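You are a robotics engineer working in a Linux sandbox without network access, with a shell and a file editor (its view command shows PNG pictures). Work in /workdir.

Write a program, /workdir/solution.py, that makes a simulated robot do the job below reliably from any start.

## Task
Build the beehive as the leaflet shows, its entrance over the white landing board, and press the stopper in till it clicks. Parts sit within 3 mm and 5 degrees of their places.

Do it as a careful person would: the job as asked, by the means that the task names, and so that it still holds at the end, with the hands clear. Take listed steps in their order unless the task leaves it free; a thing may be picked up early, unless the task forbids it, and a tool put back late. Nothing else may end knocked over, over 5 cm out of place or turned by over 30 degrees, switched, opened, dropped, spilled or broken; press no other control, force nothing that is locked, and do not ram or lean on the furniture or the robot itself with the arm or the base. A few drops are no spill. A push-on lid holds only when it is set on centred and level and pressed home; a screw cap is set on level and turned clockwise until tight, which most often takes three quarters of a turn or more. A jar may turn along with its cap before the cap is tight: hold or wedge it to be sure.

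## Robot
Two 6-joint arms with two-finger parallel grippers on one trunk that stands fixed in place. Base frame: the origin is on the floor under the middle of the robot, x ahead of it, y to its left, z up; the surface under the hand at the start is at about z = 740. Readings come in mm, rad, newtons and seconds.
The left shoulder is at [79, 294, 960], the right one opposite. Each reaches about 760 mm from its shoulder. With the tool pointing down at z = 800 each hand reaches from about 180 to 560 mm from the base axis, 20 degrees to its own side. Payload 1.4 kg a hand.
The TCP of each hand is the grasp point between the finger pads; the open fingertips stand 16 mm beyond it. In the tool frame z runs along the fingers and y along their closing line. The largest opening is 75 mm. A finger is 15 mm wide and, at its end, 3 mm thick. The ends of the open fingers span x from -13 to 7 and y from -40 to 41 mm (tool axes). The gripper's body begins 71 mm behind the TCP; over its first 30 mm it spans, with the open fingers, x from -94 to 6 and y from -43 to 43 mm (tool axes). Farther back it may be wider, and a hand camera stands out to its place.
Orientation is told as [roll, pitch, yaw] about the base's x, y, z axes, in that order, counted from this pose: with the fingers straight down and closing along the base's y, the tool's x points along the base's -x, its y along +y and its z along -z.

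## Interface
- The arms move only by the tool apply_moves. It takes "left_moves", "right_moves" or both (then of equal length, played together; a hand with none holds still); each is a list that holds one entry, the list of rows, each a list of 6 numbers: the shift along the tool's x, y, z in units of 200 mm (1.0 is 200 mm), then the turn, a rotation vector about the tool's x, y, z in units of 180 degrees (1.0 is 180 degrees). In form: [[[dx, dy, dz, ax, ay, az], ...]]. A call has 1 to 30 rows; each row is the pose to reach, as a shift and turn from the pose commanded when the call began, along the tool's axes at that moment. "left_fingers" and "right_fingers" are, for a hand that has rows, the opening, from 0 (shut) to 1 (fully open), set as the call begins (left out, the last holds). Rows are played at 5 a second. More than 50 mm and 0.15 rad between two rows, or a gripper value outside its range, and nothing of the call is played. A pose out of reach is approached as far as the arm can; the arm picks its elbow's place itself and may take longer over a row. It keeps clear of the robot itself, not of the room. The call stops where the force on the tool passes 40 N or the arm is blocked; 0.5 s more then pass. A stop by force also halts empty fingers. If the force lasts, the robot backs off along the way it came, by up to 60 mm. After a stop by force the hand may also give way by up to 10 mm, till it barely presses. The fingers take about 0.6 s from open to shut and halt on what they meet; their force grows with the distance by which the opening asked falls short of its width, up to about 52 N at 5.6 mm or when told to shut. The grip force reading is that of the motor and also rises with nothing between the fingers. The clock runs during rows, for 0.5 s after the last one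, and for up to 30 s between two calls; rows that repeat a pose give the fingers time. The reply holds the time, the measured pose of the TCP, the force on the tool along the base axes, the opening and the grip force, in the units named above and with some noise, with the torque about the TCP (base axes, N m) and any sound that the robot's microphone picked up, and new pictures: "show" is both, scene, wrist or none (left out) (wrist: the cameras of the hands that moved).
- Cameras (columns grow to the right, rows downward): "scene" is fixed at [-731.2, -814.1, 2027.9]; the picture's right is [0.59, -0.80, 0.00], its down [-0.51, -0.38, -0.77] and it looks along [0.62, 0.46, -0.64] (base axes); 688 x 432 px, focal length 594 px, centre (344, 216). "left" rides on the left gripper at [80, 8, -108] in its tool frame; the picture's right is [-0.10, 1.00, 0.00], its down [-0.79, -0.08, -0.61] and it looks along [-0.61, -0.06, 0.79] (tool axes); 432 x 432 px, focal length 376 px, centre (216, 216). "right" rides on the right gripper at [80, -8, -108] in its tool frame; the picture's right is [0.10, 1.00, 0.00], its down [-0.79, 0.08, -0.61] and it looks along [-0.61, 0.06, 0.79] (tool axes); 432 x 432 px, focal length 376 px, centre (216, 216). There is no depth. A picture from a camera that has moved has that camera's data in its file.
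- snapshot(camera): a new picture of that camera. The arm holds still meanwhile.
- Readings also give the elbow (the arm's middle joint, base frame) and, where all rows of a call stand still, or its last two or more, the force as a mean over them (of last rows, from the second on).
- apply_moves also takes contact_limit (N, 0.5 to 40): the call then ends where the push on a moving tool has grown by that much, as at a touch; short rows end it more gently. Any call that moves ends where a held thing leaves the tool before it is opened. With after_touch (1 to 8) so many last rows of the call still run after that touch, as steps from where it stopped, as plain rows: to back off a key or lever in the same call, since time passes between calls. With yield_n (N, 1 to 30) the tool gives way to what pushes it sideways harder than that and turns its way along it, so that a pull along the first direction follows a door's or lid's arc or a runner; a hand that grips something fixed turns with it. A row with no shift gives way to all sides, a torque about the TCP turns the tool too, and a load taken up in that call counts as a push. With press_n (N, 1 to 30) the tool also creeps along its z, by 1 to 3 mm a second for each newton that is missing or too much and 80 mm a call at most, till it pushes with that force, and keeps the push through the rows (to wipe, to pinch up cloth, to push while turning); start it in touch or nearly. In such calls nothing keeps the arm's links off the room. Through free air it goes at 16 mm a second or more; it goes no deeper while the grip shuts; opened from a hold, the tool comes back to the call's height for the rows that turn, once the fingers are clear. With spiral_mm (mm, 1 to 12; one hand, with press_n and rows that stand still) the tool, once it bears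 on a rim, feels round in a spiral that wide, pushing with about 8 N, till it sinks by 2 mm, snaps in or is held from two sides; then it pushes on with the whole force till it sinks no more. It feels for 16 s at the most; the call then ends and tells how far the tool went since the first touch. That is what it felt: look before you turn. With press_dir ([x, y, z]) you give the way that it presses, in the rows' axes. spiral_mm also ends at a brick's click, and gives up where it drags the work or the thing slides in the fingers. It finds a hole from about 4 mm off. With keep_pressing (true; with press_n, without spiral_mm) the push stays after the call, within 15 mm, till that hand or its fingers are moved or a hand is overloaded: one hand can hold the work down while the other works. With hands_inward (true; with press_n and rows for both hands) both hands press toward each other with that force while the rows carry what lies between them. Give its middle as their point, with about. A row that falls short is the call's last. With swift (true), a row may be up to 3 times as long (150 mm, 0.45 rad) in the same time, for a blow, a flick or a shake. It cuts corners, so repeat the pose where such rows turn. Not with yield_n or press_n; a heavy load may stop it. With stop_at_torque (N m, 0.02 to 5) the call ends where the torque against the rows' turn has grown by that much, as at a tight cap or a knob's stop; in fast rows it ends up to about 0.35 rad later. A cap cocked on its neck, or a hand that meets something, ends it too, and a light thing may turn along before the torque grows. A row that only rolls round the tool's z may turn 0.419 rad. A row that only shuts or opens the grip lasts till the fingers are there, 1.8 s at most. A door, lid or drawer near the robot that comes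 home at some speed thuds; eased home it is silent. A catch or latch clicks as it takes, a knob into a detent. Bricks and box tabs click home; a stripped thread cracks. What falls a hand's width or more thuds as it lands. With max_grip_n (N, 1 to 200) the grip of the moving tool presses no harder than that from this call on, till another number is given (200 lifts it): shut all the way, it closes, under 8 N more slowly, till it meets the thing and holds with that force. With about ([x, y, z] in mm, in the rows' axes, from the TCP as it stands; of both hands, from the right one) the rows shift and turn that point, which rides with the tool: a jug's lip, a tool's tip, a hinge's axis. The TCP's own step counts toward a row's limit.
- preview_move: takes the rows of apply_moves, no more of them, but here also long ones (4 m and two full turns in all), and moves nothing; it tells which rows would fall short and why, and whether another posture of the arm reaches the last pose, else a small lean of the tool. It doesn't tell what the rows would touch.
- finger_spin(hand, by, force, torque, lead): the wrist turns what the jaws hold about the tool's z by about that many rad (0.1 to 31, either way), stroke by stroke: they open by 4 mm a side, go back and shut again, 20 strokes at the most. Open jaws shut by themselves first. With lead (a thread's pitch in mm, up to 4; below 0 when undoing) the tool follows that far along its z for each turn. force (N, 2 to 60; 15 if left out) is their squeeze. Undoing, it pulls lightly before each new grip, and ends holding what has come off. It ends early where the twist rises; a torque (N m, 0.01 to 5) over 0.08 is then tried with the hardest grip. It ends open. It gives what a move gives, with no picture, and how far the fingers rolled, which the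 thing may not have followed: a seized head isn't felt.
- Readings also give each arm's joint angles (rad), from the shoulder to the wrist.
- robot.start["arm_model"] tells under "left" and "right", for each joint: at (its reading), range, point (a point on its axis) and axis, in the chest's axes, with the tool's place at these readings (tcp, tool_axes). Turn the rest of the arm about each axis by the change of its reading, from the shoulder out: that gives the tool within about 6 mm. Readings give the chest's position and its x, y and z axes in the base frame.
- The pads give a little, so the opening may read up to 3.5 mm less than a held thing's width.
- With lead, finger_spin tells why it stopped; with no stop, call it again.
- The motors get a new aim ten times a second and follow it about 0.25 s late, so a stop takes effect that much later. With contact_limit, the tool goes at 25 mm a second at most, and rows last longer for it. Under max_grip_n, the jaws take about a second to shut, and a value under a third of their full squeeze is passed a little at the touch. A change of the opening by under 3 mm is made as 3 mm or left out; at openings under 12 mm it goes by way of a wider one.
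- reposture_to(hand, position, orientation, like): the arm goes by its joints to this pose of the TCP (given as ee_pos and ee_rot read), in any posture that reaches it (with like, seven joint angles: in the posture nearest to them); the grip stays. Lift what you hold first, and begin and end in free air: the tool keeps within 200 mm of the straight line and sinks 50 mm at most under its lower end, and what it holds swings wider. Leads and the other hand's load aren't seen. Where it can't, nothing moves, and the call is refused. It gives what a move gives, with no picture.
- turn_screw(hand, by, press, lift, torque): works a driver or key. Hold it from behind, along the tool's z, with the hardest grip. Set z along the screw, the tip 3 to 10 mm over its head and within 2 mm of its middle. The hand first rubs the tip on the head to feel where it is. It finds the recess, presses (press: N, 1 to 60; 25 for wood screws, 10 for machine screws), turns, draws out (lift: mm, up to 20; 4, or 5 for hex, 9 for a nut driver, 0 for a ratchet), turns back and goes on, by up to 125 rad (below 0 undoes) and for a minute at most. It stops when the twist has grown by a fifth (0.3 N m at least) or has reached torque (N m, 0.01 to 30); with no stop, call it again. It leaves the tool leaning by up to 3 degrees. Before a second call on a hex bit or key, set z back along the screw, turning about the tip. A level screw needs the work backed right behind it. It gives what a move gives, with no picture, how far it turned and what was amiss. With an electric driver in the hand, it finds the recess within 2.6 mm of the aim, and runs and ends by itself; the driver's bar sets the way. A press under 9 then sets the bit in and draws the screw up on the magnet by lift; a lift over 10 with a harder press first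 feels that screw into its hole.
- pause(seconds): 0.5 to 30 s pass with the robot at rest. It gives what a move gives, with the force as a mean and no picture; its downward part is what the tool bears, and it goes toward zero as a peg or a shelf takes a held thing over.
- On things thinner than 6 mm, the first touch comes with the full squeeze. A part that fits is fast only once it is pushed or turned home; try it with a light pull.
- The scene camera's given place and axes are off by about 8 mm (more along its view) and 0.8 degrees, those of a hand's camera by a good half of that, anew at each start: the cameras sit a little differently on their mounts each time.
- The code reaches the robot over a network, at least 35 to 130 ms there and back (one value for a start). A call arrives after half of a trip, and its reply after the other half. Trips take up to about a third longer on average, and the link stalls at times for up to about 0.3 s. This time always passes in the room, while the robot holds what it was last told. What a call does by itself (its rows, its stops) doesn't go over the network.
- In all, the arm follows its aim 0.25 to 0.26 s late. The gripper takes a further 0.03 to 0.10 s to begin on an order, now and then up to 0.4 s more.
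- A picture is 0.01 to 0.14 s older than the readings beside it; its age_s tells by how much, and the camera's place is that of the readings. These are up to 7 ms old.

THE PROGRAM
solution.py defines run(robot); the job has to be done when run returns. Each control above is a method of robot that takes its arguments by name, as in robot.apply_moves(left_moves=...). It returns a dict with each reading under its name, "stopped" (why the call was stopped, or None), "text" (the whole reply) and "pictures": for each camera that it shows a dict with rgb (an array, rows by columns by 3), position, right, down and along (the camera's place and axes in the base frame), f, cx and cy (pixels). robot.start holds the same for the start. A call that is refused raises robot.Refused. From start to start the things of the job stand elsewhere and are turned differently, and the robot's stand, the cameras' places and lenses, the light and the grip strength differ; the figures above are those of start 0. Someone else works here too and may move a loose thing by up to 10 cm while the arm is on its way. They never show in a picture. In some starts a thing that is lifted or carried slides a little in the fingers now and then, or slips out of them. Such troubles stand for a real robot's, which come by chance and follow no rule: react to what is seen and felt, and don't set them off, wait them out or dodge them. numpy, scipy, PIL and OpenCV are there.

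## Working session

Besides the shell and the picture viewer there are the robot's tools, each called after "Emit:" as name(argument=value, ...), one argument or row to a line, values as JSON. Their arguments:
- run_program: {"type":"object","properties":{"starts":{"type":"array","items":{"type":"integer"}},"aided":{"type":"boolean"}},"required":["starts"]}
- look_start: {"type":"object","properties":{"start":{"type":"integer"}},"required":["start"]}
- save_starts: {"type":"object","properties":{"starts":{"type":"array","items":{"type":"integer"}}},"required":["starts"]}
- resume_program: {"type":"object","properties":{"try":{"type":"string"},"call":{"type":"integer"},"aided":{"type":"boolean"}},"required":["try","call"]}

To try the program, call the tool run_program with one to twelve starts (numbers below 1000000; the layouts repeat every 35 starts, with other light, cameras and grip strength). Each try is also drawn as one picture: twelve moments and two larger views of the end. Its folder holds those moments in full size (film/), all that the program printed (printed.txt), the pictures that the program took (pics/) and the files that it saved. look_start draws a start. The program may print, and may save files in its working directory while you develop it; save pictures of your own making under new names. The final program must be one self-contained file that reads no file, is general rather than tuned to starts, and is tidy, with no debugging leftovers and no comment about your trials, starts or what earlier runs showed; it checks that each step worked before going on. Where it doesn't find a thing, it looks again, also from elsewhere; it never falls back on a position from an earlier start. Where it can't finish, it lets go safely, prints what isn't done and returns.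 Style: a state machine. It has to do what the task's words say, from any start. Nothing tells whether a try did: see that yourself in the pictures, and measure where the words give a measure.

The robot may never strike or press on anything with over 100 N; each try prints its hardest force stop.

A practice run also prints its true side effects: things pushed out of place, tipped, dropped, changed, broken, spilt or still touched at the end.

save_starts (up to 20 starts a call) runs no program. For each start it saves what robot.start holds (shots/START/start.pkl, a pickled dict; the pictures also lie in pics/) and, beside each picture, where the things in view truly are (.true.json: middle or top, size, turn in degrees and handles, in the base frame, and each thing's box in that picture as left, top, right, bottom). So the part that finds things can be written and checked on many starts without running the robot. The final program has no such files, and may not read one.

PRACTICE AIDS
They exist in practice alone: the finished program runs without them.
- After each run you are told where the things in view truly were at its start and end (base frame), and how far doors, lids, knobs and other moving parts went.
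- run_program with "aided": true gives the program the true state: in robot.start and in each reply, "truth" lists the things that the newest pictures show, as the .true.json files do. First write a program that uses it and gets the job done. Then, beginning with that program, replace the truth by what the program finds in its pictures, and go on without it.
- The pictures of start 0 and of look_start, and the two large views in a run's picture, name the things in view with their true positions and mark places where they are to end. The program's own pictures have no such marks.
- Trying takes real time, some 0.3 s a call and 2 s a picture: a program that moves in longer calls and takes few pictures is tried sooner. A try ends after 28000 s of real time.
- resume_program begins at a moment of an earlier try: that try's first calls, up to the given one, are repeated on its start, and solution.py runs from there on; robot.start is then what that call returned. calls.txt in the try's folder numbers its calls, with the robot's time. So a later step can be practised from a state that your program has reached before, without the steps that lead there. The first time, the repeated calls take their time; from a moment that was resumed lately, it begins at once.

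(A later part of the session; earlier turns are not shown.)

View /workdir/pics/scenes_0.png

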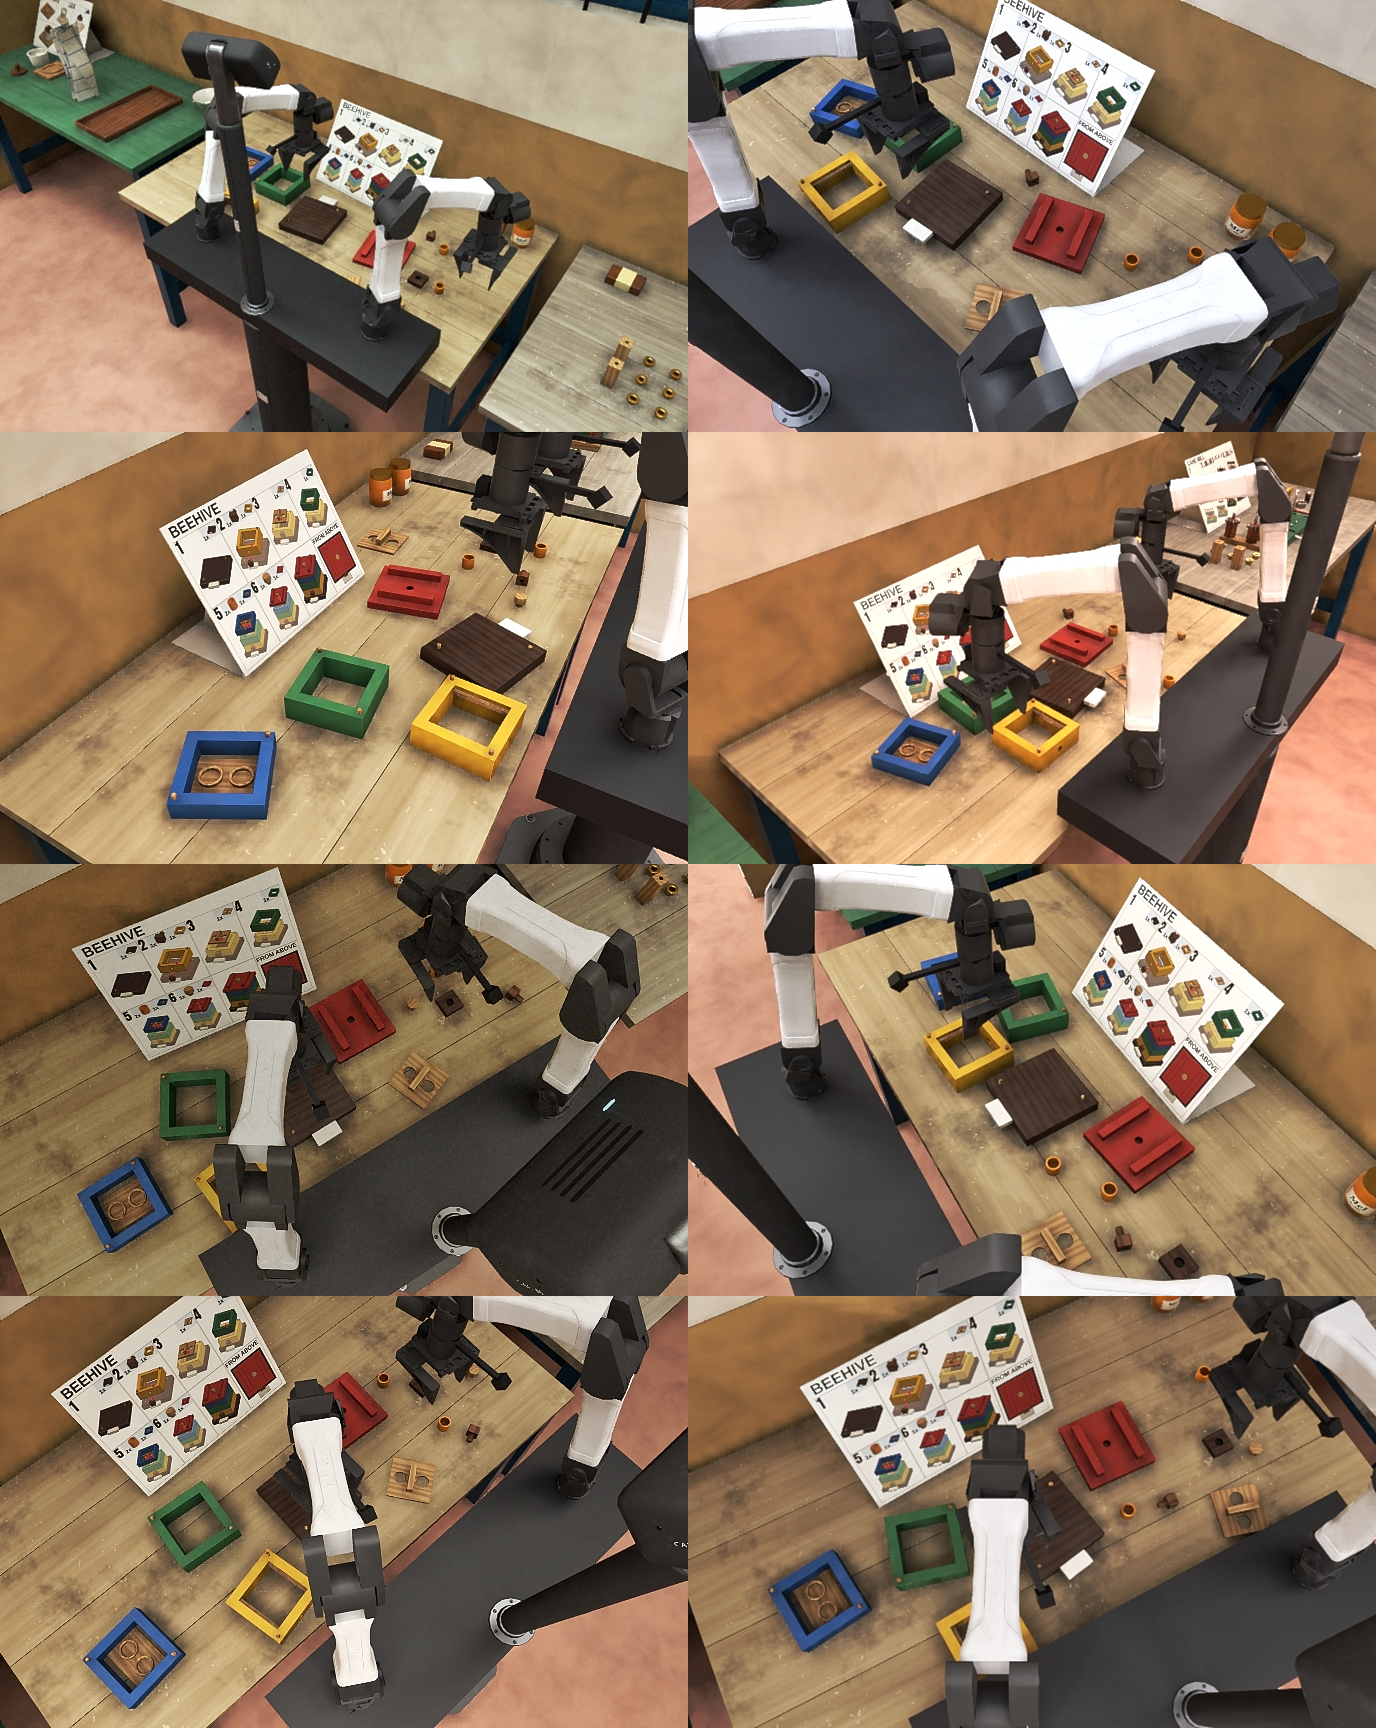

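View /workdir/pics/scenes_8.png

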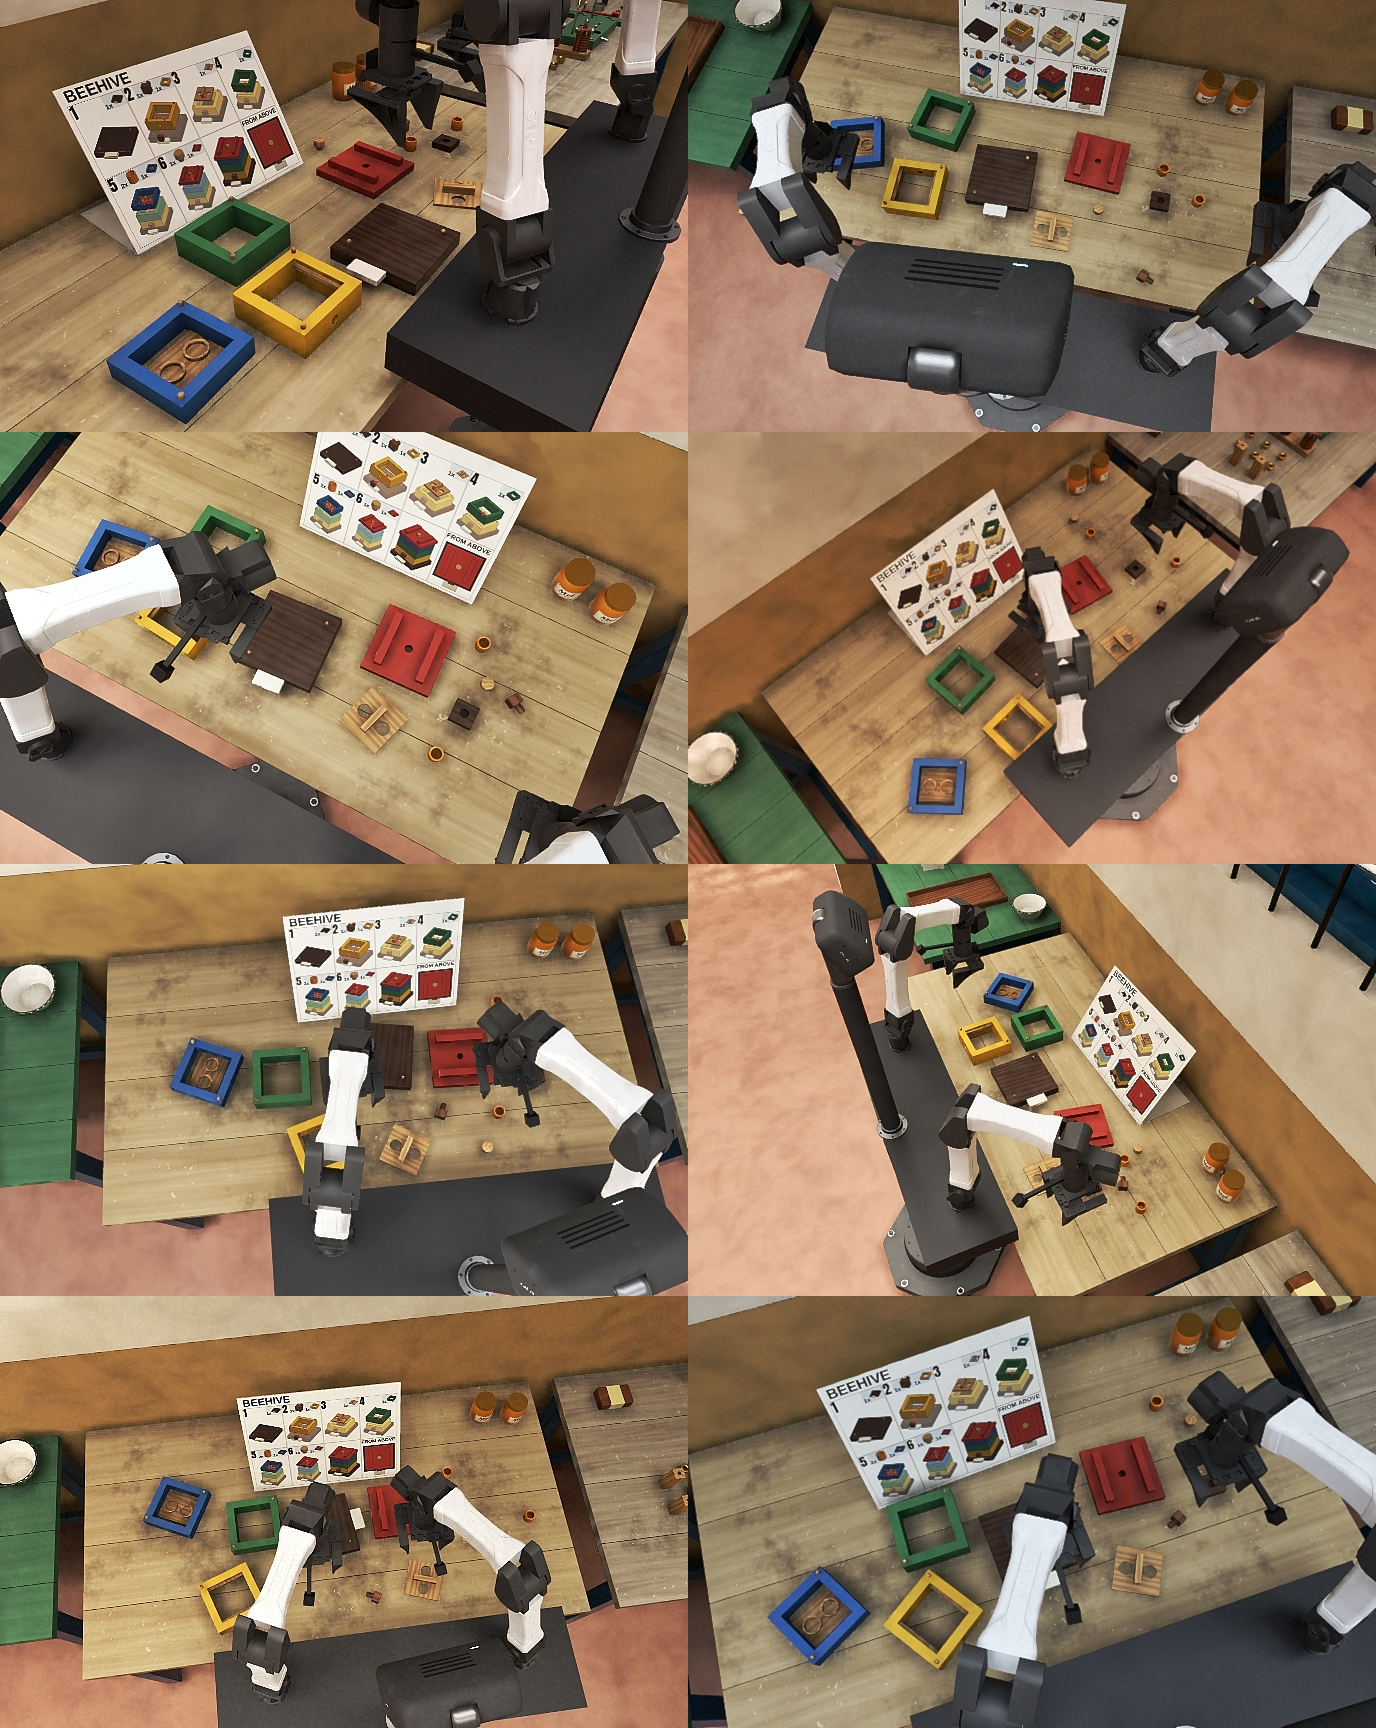

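View /workdir/pics/scenes_16.png

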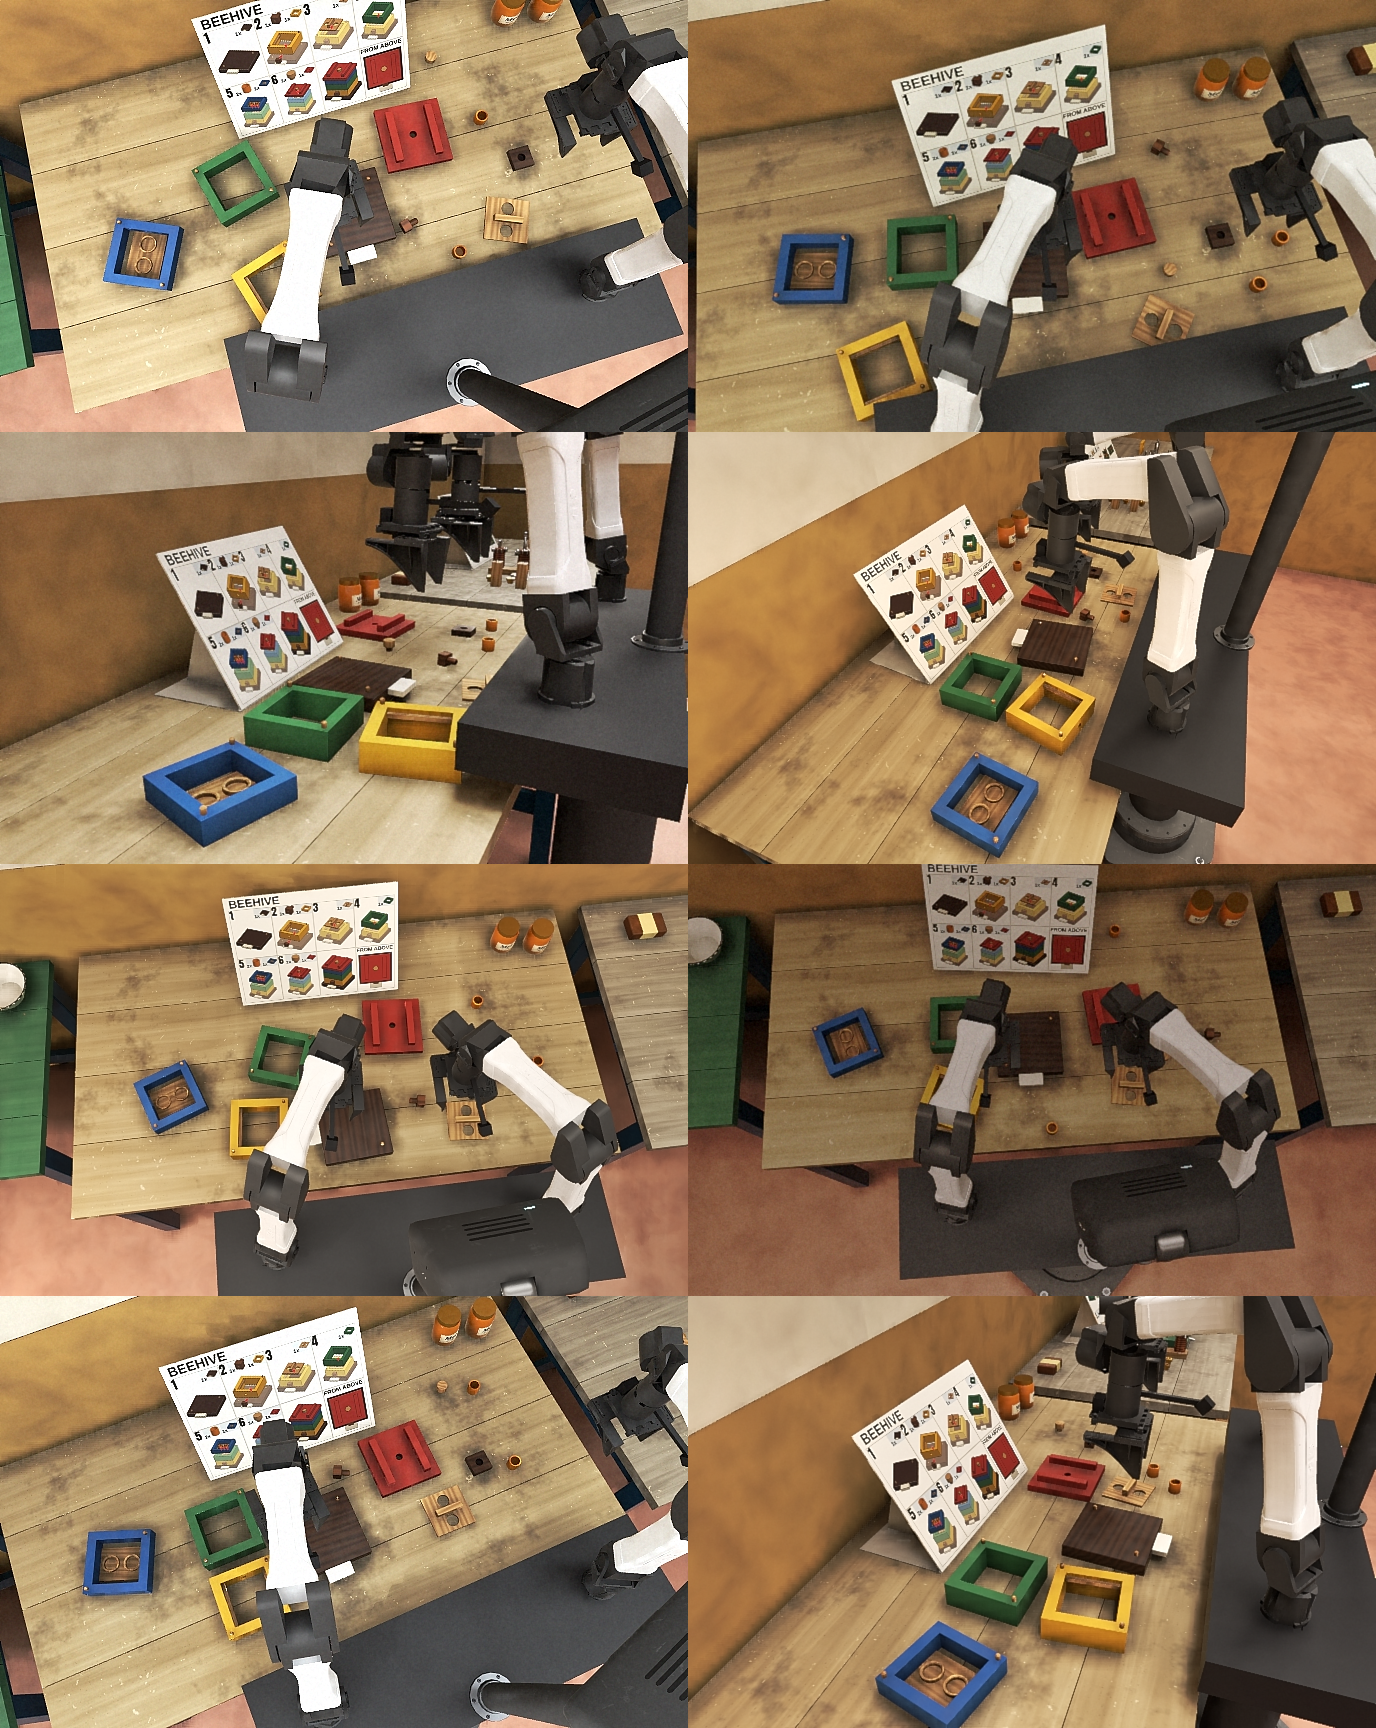

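```bash
cd /workdir; cat > tools_sum.py <<'E'
import json,pickle,numpy as np
names=['hive floor','yellow nest box','green brood box','blue honey box','red hive roof','brood divider','entrance spout','feeder cup','vent stopper','stopper holder','leaflet']
allr={n:[] for n in names}
for s in range(40):
    th={}
    for c in ['scene','left','right']:
        for t in json.load(open(f'shots/{s}/pics/000_{c}.true.json'))['things']:
            th[(t['name'],tuple(t['centre']))]=t
    o=f'{s:2d} '
    for n in names:
        l=[t for k,t in th.items() if k[0]==n]
        for t in l:
            o+=f"{n.split()[-1][:2] if n.split()[0] not in('yellow','green','blue') else n[0].upper()}({t['centre'][0]:.0f},{t['centre'][1]:.0f},{t['yaw']:.0f}) "
            allr[n].append(t['centre']+t['size']+[t['tilt']])
    print(o)
for n in names:
    a=np.array(allr[n]);print(n,len(a),a.min(0),a.max(0))
E
python3 tools_sum.py
```

```text
 0 fl(407,179,98) Y(249,419,-168) G(468,378,-88) B(492,576,4) ro(406,-101,-79) di(212,-82,-152) sp(561,-180,-84) cu(523,-245,116) cu(372,-317,19) st(251,-259,88) ho(370,-245,-90) le(669,108,-93) 
 1 fl(389,172,-84) Y(267,363,-95) G(490,367,-91) B(440,575,109) ro(510,-53,-71) di(293,-76,-60) sp(579,93,-21) cu(648,-299,-37) cu(548,-211,103) st(344,-237,-146) ho(420,-245,-90) 
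 2 fl(339,110,-17) Y(300,320,-93) G(524,357,99) B(586,593,29) ro(559,-8,-77) di(716,-188,3) sp(360,-183,-169) cu(358,-314,-19) cu(490,-180,9) st(337,-85,0) ho(470,-295,-90) 
 3 fl(419,69,-84) Y(357,261,-91) G(539,259,-96) B(525,465,-162) ro(527,-124,-86) di(334,-103,72) sp(653,-243,-109) cu(236,-128,-144) cu(486,-246,131) st(321,-353,-107) ho(420,-345,-90) 
 4 fl(336,106,-89) Y(250,312,8) G(454,319,153) B(343,541,93) ro(452,-76,-91) di(253,-133,-160) sp(304,-436,103) cu(453,-316,115) cu(559,-358,-151) st(410,-217,-38) ho(370,-295,-90) le(683,148,-96) 
 5 fl(440,120,-90) Y(380,293,93) G(556,335,-102) B(464,514,172) ro(557,-71,-86) di(304,-160,-1) sp(414,-209,-20) cu(387,-31,73) cu(446,-129,-1) st(412,-339,-39) ho(470,-295,-90) 
 6 fl(422,96,-90) Y(310,301,-77) G(542,332,176) B(405,589,7) ro(543,-100,-92) di(312,-102,37) sp(296,-283,24) cu(359,-254,-71) cu(539,-227,141) st(411,-406,122) ho(470,-295,-90) 
 7 fl(359,60,-80) Y(231,260,-86) G(442,288,-104) B(443,513,7) ro(474,-135,-92) di(225,-306,164) sp(307,-179,-6) cu(326,-99,82) cu(521,-402,-29) st(321,-401,93) ho(370,-345,-90) le(682,139,-85) 
 8 fl(308,175,-179) Y(353,376,-91) G(541,325,-90) B(414,554,94) ro(504,-35,-92) di(303,-74,-64) sp(542,-262,-173) cu(440,-341,-47) cu(479,-183,20) st(647,-58,89) ho(420,-245,-90) 
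 9 fl(432,128,-87) Y(362,342,94) G(579,333,-98) B(462,544,-72) ro(548,-114,-93) di(331,-32,92) sp(256,-285,157) cu(560,-292,-3) cu(490,-392,97) st(410,-138,166) ho(470,-295,-90) 
10 fl(430,39,-86) Y(393,263,85) G(559,273,-90) B(437,462,97) ro(541,-188,-88) di(377,-189,-108) sp(535,-432,149) cu(620,-321,-174) cu(370,-328,-11) st(545,-362,155) ho(470,-345,-90) 
11 fl(367,124,-84) Y(232,322,94) G(452,347,-84) B(265,581,-134) ro(452,-126,-101) di(222,-80,87) sp(223,-250,23) cu(557,-281,65) cu(300,-403,104) st(635,-284,174) ho(370,-295,-90) le(684,162,-90) 
12 fl(510,154,170) Y(285,301,106) G(470,391,-92) B(507,579,-24) ro(483,-65,-2) di(261,105,59) sp(348,2,-113) cu(622,-185,-68) cu(328,-136,153) st(244,-92,-21) ho(420,-245,-90) le(724,132,-89) 
13 fl(395,70,2) Y(335,292,-88) G(523,275,-1) B(505,491,134) ro(488,-160,-102) di(317,-260,-177) sp(507,-376,-29) cu(545,-314,-158) cu(514,-464,-145) st(600,-297,-40) ho(420,-345,-90) 
14 fl(477,116,8) Y(309,390,-160) G(507,316,-88) B(590,528,-116) ro(505,-85,-90) di(297,-125,-19) sp(269,21,-28) cu(596,-243,-14) cu(436,-447,-173) st(456,-205,164) ho(420,-295,-90) le(709,100,-91) 
15 fl(413,125,-88) Y(328,357,-55) G(515,320,-90) B(413,577,120) ro(505,-116,-94) di(295,-69,62) sp(367,-184,23) cu(476,-403,159) cu(644,-256,45) st(576,-310,169) ho(420,-295,-90) le(711,210,-86) 
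16 fl(340,120,-90) Y(242,315,-73) G(487,345,15) B(390,578,-24) ro(491,-73,-94) di(243,-217,-23) sp(293,-2,-168) cu(203,-88,12) cu(487,-237,-138) st(662,-171,-3) ho(370,-295,-90) le(698,108,-88) 
17 fl(384,122,-98) Y(229,426,12) G(452,323,-97) B(464,548,-101) ro(456,-80,-87) di(212,-126,-128) sp(592,-230,136) cu(338,-415,54) cu(252,-336,-50) st(317,-167,-20) ho(370,-295,-90) le(677,92,-84) 
18 fl(436,138,-91) Y(255,324,-76) G(432,339,-85) B(433,548,72) ro(578,-230,176) di(219,42,-163) sp(332,-63,71) cu(319,-356,88) cu(285,-198,146) st(482,-99,-143) ho(370,-295,-90) le(683,114,-87) 
19 fl(371,63,98) Y(289,287,-102) G(465,270,-90) B(327,523,83) ro(443,-163,-93) di(263,-254,4) sp(318,-98,74) cu(617,-280,68) cu(220,-136,53) ho(370,-345,-90) le(670,81,-95) 
20 fl(345,114,-176) Y(365,327,-95) G(545,257,-109) B(477,545,-69) ro(607,-38,-94) di(330,-189,175) sp(394,-70,-11) cu(648,-274,87) cu(460,-394,92) st(606,-197,-122) ho(470,-295,-90) 
21 fl(462,112,-91) Y(337,314,157) G(540,292,-92) B(514,580,20) ro(545,-123,-86) di(346,-140,-9) sp(468,-371,172) cu(249,71,20) cu(788,-148,-38) st(417,-234,12) ho(470,-295,-90) 
22 fl(391,164,-91) Y(332,365,89) G(501,364,-91) B(526,608,69) ro(508,-75,-91) di(344,-125,-1) sp(528,66,152) cu(386,-320,-123) cu(604,-326,-60) st(636,-253,-91) ho(420,-245,-90) le(719,143,-94) 
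23 fl(340,67,-94) Y(352,290,-85) G(525,279,-94) B(528,498,165) ro(511,-136,-91) di(359,-134,-10) sp(503,-334,-176) cu(318,-228,-139) cu(259,-171,-159) st(605,-389,104) ho(420,-345,-90) le(726,56,-94) 
24 fl(501,82,-180) Y(440,270,-90) G(616,277,89) B(447,456,-113) ro(623,-138,-81) di(465,-216,174) sp(302,-170,69) cu(495,-106,-172) cu(656,62,-73) st(367,-319,-32) ho(520,-345,-90) 
25 fl(377,63,-90) Y(297,280,-77) G(474,336,-93) B(468,558,39) ro(495,-189,-93) di(314,-266,73) sp(684,-237,152) cu(546,-15,-121) cu(578,-326,20) st(484,-368,-158) ho(420,-345,-90) le(718,97,-88) 
26 fl(385,60,169) Y(350,310,128) G(555,304,-87) B(598,548,-58) ro(623,-457,160) di(495,-178,143) sp(693,-192,60) cu(566,-328,-91) cu(318,-239,-42) st(362,-420,62) ho(470,-345,-90) 
27 fl(429,120,-108) Y(405,321,-180) G(594,328,-95) B(337,557,94) ro(549,-107,92) di(324,-285,-177) sp(474,-429,109) cu(330,-26,125) cu(538,-258,-80) st(607,-375,88) ho(470,-295,-90) 
28 fl(276,97,-180) Y(339,334,73) G(519,321,-87) B(371,542,12) ro(510,-83,-90) di(294,-103,112) sp(233,-233,-69) cu(630,-304,174) st(456,66,178) ho(420,-295,-90) le(725,96,-95) 
29 fl(455,105,-85) Y(294,323,178) G(463,347,-100) B(403,564,132) ro(500,-132,-89) di(332,-62,8) sp(651,-240,13) cu(538,-373,-169) st(519,-262,-115) ho(420,-295,-90) le(730,22,-93) 
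30 fl(442,160,-99) Y(331,413,92) G(528,363,-89) B(365,622,22) ro(505,-35,-90) di(270,-45,-76) sp(376,-370,-2) cu(451,-171,123) cu(369,-35,-97) st(309,-257,118) ho(420,-245,-90) 
31 fl(453,71,-96) Y(360,308,-98) G(569,297,-89) B(499,523,119) ro(533,-137,-101) di(353,-242,-27) sp(379,-388,100) cu(487,-445,-129) cu(541,-304,25) st(580,-403,28) ho(470,-345,-90) 
32 fl(352,67,176) Y(328,286,-108) G(519,279,-95) B(330,492,-13) ro(510,-153,-90) di(323,-350,-96) sp(254,-137,-94) cu(618,-315,57) cu(354,-232,-29) st(356,-98,-179) ho(420,-345,-90) 
33 fl(367,71,-93) Y(244,272,-102) G(463,265,-85) B(408,500,13) ro(450,-147,-12) di(242,-95,173) sp(333,-487,-145) cu(472,-285,67) cu(194,-185,-87) st(282,-266,-51) ho(370,-345,-90) 
34 fl(391,181,93) Y(327,456,-69) G(557,391,27) B(402,652,101) ro(584,-34,-96) di(333,-183,-118) sp(479,-158,-36) cu(405,-57,-87) cu(461,-314,67) st(562,-315,-74) ho(470,-245,-90) 
35 fl(407,179,98) Y(249,419,-168) G(468,378,-88) B(492,576,4) ro(406,-101,-79) di(212,-82,-152) sp(561,-180,-84) cu(523,-245,116) cu(372,-317,19) st(251,-259,88) ho(370,-245,-90) 
36 fl(389,172,-84) Y(267,363,-95) G(490,367,-91) B(440,575,109) ro(510,-53,-71) di(293,-76,-60) sp(579,93,-21) cu(648,-299,-37) cu(548,-211,103) st(344,-237,-146) ho(420,-245,-90) le(734,161,-91) 
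37 fl(339,110,-17) Y(300,320,-93) G(524,357,99) B(586,593,29) ro(559,-8,-77) di(716,-188,3) sp(360,-183,-169) cu(358,-314,-19) cu(490,-180,9) st(337,-85,0) ho(470,-295,-90) 
38 fl(419,69,-84) Y(357,261,-91) G(539,259,-96) B(525,465,-162) ro(527,-124,-86) di(334,-103,72) sp(653,-243,-109) cu(236,-128,-144) cu(486,-246,131) st(321,-353,-107) ho(420,-345,-90) 
39 fl(336,106,-89) Y(250,312,8) G(454,319,153) B(343,541,93) ro(452,-76,-91) di(253,-133,-160) sp(304,-436,103) cu(453,-316,115) cu(559,-358,-151) st(410,-217,-38) ho(370,-295,-90) 
hive floor 40 [276.  39. 759. 168. 198.  38.   0.] [510. 181. 759. 168. 198.  38.   0.]
yellow nest box 40 [229. 260. 770. 140. 140.  60.   0.] [440. 456. 770. 140. 140.  60.   0.]
green brood box 40 [432. 257. 770. 140. 140.  60.   0.] [616. 391. 770. 140. 140.  60.   0.]
blue honey box 40 [265. 456. 763. 140. 140.  46.   0.] [598. 652. 763. 140. 140.  46.   0.]
red hive roof 40 [ 406. -457.  758.  152.  152.   36.    0.] [623.  -8. 758. 152. 152.  36.   0.]
brood divider 40 [ 212. -350.  752.   98.   98.   24.    0.] [716. 105. 752.  98.  98.  24.   0.]
entrance spout 40 [ 223. -487.  753.   26.   39.   26.    0.] [693.  93. 753.  26.  39.  26.   0.]
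feeder cup 78 [ 194. -464.  753.   28.   28.   27.    0.] [788.  71. 753.  28.  28.  27.   0.]
vent stopper 39 [ 244. -420.  753.   26.   26.   26.    0.] [662.  66. 753.  26.  26.  26.   0.]
stopper holder 40 [ 370. -345.  748.   48.   48.   16.    0.] [ 520. -245.  748.   48.   48.   16.    0.]
leaflet 17 [669.  22. 873. 420. 193. 265.   0.] [734. 210. 873. 420. 193. 265.   0.]
```

```bash
cd /workdir; mkdir -p dev; cat > dev/base.py <<'E'
import numpy as np, json, pickle, os, time
from scipy.spatial.transform import Rotation as Rot
R0=np.diag([-1.,1.,-1.])
def ori(rpy): return Rot.from_euler('xyz',rpy).as_matrix()@R0
def rpy(R): return Rot.from_matrix(R@R0).as_euler('xyz')
class Arm:
    def __init__(s,robot,side):
        s.r=robot;s.side=side;s.last=robot.start
        s.p=np.array(robot.start[side+'_ee_pos'],float);s.R=ori([0,0,0])
    def meas(s):
        return np.array(s.last[s.side+'_ee_pos']),ori(s.last[s.side+'_ee_rot'])
    def go(s,p,R=None,step=40,hold=0,**kw):
        R=s.R if R is None else R
        p=np.array(p,float)
        while True:
            d=s.R.T@(p-s.p); rv=Rot.from_matrix(s.R.T@R).as_rotvec()
            n=max(1,int(np.ceil(max(np.linalg.norm(d)/step,np.linalg.norm(rv)/0.13))))
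            m=min(n,30-hold)
            rows=[list(d*(i+1)/n/200)+list(rv*(i+1)/n/np.pi) for i in range(m)]
            rows+= [rows[-1]]*hold
            k=dict(kw)
            if 'fingers' in k: k[s.side+'_fingers']=k.pop('fingers')
            s.last=s.r.apply_moves(**{s.side+'_moves':[rows]},**k)
            s.p=s.p+s.R@d*m/n; s.R=s.R@Rot.from_rotvec(rv*m/n).as_matrix()
            if m==n or s.last['stopped']: break
        mp,mR=s.meas()
        print(s.side,'cmd',s.p.round(1),np.degrees(rpy(s.R)).round(1),'err',(mp-s.p).round(1),np.degrees(Rot.from_matrix(mR@s.R.T).as_rotvec()).round(2),'F',s.last[s.side+'_ft_force'],'stop',s.last['stopped'],'t',s.last['clock'])
        return s.last
E
cat > dev/e1.py <<'E'
def run(robot):
    print(os.getcwd(),os.listdir('.'),os.path.exists('/workdir/dev'))
    print(robot.start.get('truth'))
    L=Arm(robot,'left');Rr=Arm(robot,'right')
    r=L.go([400,110,960],ori([0,-0.45,0]),show='wrist',fingers=1.0)
    print(r['text']);print(r.keys())
    for y in (250,160,60,-30):
        for (x,z) in ((555,925),(510,850)):
            L.go([x,y,z],ori([0,-0.30,0]),show='wrist',hold=1)
    print(robot.preview_move(left_moves=[[[-2,0,0,0,0,0]]])['text'])
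    print(robot.snapshot(camera='scene')['text'])
E
cat dev/base.py dev/e1.py > solution.py
```

```text
(no output)
```

Emit:
run_program(
  starts=[0],
  aided=true,
)

```text
start 0: the program ran to its end; ended at 14 s after 11 calls; force stops 0; side effects: none; picture: runs/004_start0/film.png
truly, at the start (base frame, mm): hive floor middle [407.0, 179.0, 759.0], turned 98.0 degrees; yellow nest box middle [249.0, 419.0, 770.0], turned -168.0 degrees; entrance spout middle [561.0, -180.0, 753.0], turned -84.0 degrees; brood divider middle [212.0, -82.0, 752.0], turned -152.0 degrees; green brood box middle [468.0, 378.0, 770.0], turned -88.0 degrees; blue honey box middle [492.0, 576.0, 763.0], turned 4.0 degrees; feeder cup middle [523.0, -245.0, 753.0], turned 116.0 degrees; feeder cup middle [372.0, -317.0, 753.0], turned 19.0 degrees; red hive roof middle [406.0, -101.0, 758.0], turned -79.0 degrees; vent stopper middle [251.0, -259.0, 753.0], turned 88.0 degrees; stopper holder middle [370.0, -245.0, 748.0], turned -90.0 degrees; leaflet middle [669.0, 108.0, 873.0], turned -93.0 degrees; mill post middle [355.0, -815.0, 781.0], turned -90.0 degrees; mill post middle [435.0, -815.0, 781.0], turned -90.0 degrees
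truly, at the end (base frame, mm): hive floor middle [365.0, 110.0, 759.0], turned 99.0 degrees; yellow nest box middle [249.0, 419.0, 770.0], turned -168.0 degrees; entrance spout middle [561.0, -180.0, 753.0], turned -84.0 degrees; brood divider middle [212.0, -82.0, 752.0], turned -152.0 degrees; green brood box middle [468.0, 378.0, 770.0], turned -88.0 degrees; blue honey box middle [492.0, 576.0, 763.0], turned 4.0 degrees; feeder cup middle [523.0, -245.0, 753.0], turned 116.0 degrees; feeder cup middle [372.0, -317.0, 753.0], turned 19.0 degrees; red hive roof middle [406.0, -101.0, 758.0], turned -79.0 degrees; vent stopper middle [251.0, -259.0, 753.0], turned 88.0 degrees; leaflet middle [669.0, 108.0, 873.0], turned -93.0 degrees; stopper holder middle [370.0, -245.0, 748.0], turned -90.0 degrees; mill post middle [355.0, -815.0, 781.0], turned -90.0 degrees; mill post middle [435.0, -815.0, 781.0], turned -90.0 degrees; sealed honey jar middle [725.0, -330.0, 785.0], turned -90.0 degrees
40.0, 822.0]}]
left cmd [400. 110. 960.] [  0.  -25.8   0. ] err [-0.1  0.9 -2.4] [-0.1   0.29 -0.45] F [2.6, -0.4, 0.3] stop None t 1.4
clock: 1.4
left_ee_pos: [399.9, 110.9, 957.6]
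left_ee_rot: [-0.002, -0.445, -0.007]
left_ft_force: [2.6, -0.4, 0.3]
left_ft_torque: [0.01, 0.07, -0.12]
left_grip_width: 75.1
left_finger_force: 0.0
left_joint angles: [0.55, 0.237, 0.0, 1.66, 0.857, 1.794, 0.499]
left_elbow: [130.1, 257.1, 1216.9]
right_ee_pos: [274.1, -449.1, 963.4]
right_ee_rot: [-0.012, 0.012, -0.005]
right_ft_force: [0.0, -0.2, -0.5]
right_ft_torque: [-0.02, 0.0, -0.01]
right_grip_width: 75.1
right_finger_force: 0.1
right_joint angles: [-0.515, 0.106, 0.0, 1.782, 1.258, 1.588, -0.51]
right_elbow: [102.2, -324.1, 1223.1]
left joints allow a turn about the tool's z of: [2.618, -1.571]
chest position: [0.1, -0.1, 960.1]
chest axes: [[1.0, 0.0, 0.0], [0.0, 1.0, 0.0], [0.0, 0.0, 1.0]]
dict_keys(['stopped', 'text', 'clock', 'left_ee_pos', 'left_ee_rot', 'left_ft_force', 'left_ft_torque', 'left_grip_width', 'left_finger_force', 'left_joint angles', 'left_elbow', 'right_ee_pos', 'right_ee_rot', 'right_ft_force', 'right_ft_torque', 'right_grip_width', 'right_finger_force', 'right_joint angles', 'right_elbow', "left joints allow a turn about the tool's z of", 'chest position', 'chest axes', 'truth', 'pictures'])
left cmd [555. 250. 925.] [  0.  -17.2   0. ] err [ 1.4 -0.8  6.2] [ 0.   -1.6   0.29] F [-15.8, 1.1, -4.4] stop None t 3.5
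left cmd [510. 250. 850.] [  0.  -17.2   0. ] err [ 0.8  1.8 -4.9] [0.27 0.29 0.08] F [8.0, -1.2, -0.1] stop None t 4.9
left cmd [555. 160. 925.] [  0.  -17.2   0. ] err [-2.6  1.8  0. ] [-0.38  0.   -0.41] F [-4.7, 1.5, -3.3] stop None t 6.7
left cmd [510. 160. 850.] [  0.  -17.2   0. ] err [ 2.4 -0.2 -1.8] [-0.49 -0.11 -0.38] F [8.0, -1.5, 0.1] stop None t 8.2
left cmd [555.  60. 925.] [  0.  -17.2   0. ] err [-8.4 25.6 -4.3] [-1.41 -2.41 -0.36] F [-10.5, 4.8, -0.8] stop None t 9.6
left cmd [510.  60. 850.] [  0.  -17.2   0. ] err [-15.6  27.6 -32.8] [ 0.67  2.12 -0.32] F [12.8, -6.2, -1.2] stop None t 11.1
left cmd [555. -30. 925.] [  0.  -17.2   0. ] err [-26.   59.9 -41. ] [-1.14 -1.55 -0.37] F [-6.6, 5.6, -0.6] stop None t 12.3
left cmd [510. -30. 850.] [  0.  -17.2   0. ] err [-34.3  64.5 -63.2] [ 1.    1.89 -0.28] F [12.1, -7.8, -2.3] stop None t 13.8
left hand would fall short: row 1 (row 1: the arm can't take that pose from this posture; short by 335.0 mm and 0.0 rad; no clear posture reaches the last pose from here)
taken
```

```bash
cd /workdir; ls -R runs/004_start0 | head -60; head -c 600 runs/004_start0/printed.txt; echo; cat runs/004_start0/calls.txt | cut -c1-250; python3 -c "
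from PIL import Image
import glob
fs=sorted(glob.glob('runs/004_start0/pics/*left.png'))
print(fs)
im=Image.new('RGB',(432*4,432*3))
for i,f in enumerate(fs[:12]): im.paste(Image.open(f).rotate(180),((i%4)*432,(i//4)*432))
im.save('pics/m.png')
"
```

```text
runs/004_start0:
calls.txt
film
film.png
pics
printed.txt
solution.py

runs/004_start0/film:
00_0s.png
01_0s.png
02_7s.png
03_7s.png
04_7s.png
05_12s.png
06_12s.png
07_14s.png
08_14s.png
09_14s.png
10_14s.png
11_14s.png

runs/004_start0/pics:
000_left.json
000_left.png
000_right.json
000_right.png
000_scene.json
000_scene.png
001_left.json
001_left.png
002_left.json
002_left.png
003_left.json
003_left.png
004_left.json
004_left.png
006_left.json
006_left.png
007_left.json
007_left.png
008_left.json
008_left.png
009_left.json
009_left.png
011_left.json
011_left.png
013_scene.json
013_scene.png
/workdir/runs/004_start0 ['.link', 'solution.py', 'printed.txt', 'pics'] True
[{'name': 'hive floor', 'centre': [407.0, 179.0, 759.0], 'size': [168.0, 198.0, 38.0], 'yaw': 98.0, 'tilt': 0, 'foot_top_z': [740.0, 778.0]}, {'name': 'yellow nest box', 'centre': [249.0, 419.0, 770.0], 'size': [140.0, 140.0, 60.0], 'yaw': -168.0, 'tilt': 0, 'foot_top_z': [740.0, 800.0]}, {'name': 'entrance spout', 'centre': [561.0, -180.0, 753.0], 'size': [26.0, 39.0, 26.0], 'yaw': -84.0, 'tilt': 0, 'foot_top_z': [740.0, 766.0]}, {'name': 'brood divider', 'centre': [212.0, -82.0, 752.0], 'size': [98.0, 98.0, 24.0], 
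1 1.4 s apply_moves
2 3.5 s apply_moves
3 4.9 s apply_moves
4 6.7 s apply_moves
5 8.2 s apply_moves
6 9.6 s apply_moves
7 11.1 s apply_moves
8 12.3 s apply_moves
9 13.8 s apply_moves
10 13.9 s preview_move
11 14.1 s snapshot
['runs/004_start0/pics/000_left.png', 'runs/004_start0/pics/001_left.png', 'runs/004_start0/pics/002_left.png', 'runs/004_start0/pics/003_left.png', 'runs/004_start0/pics/004_left.png', 'runs/004_start0/pics/006_left.png', 'runs/004_start0/pics/007_left.png', 'runs/004_start0/pics/008_left.png', 'runs/004_start0/pics/009_left.png', 'runs/004_start0/pics/011_left.png']
```

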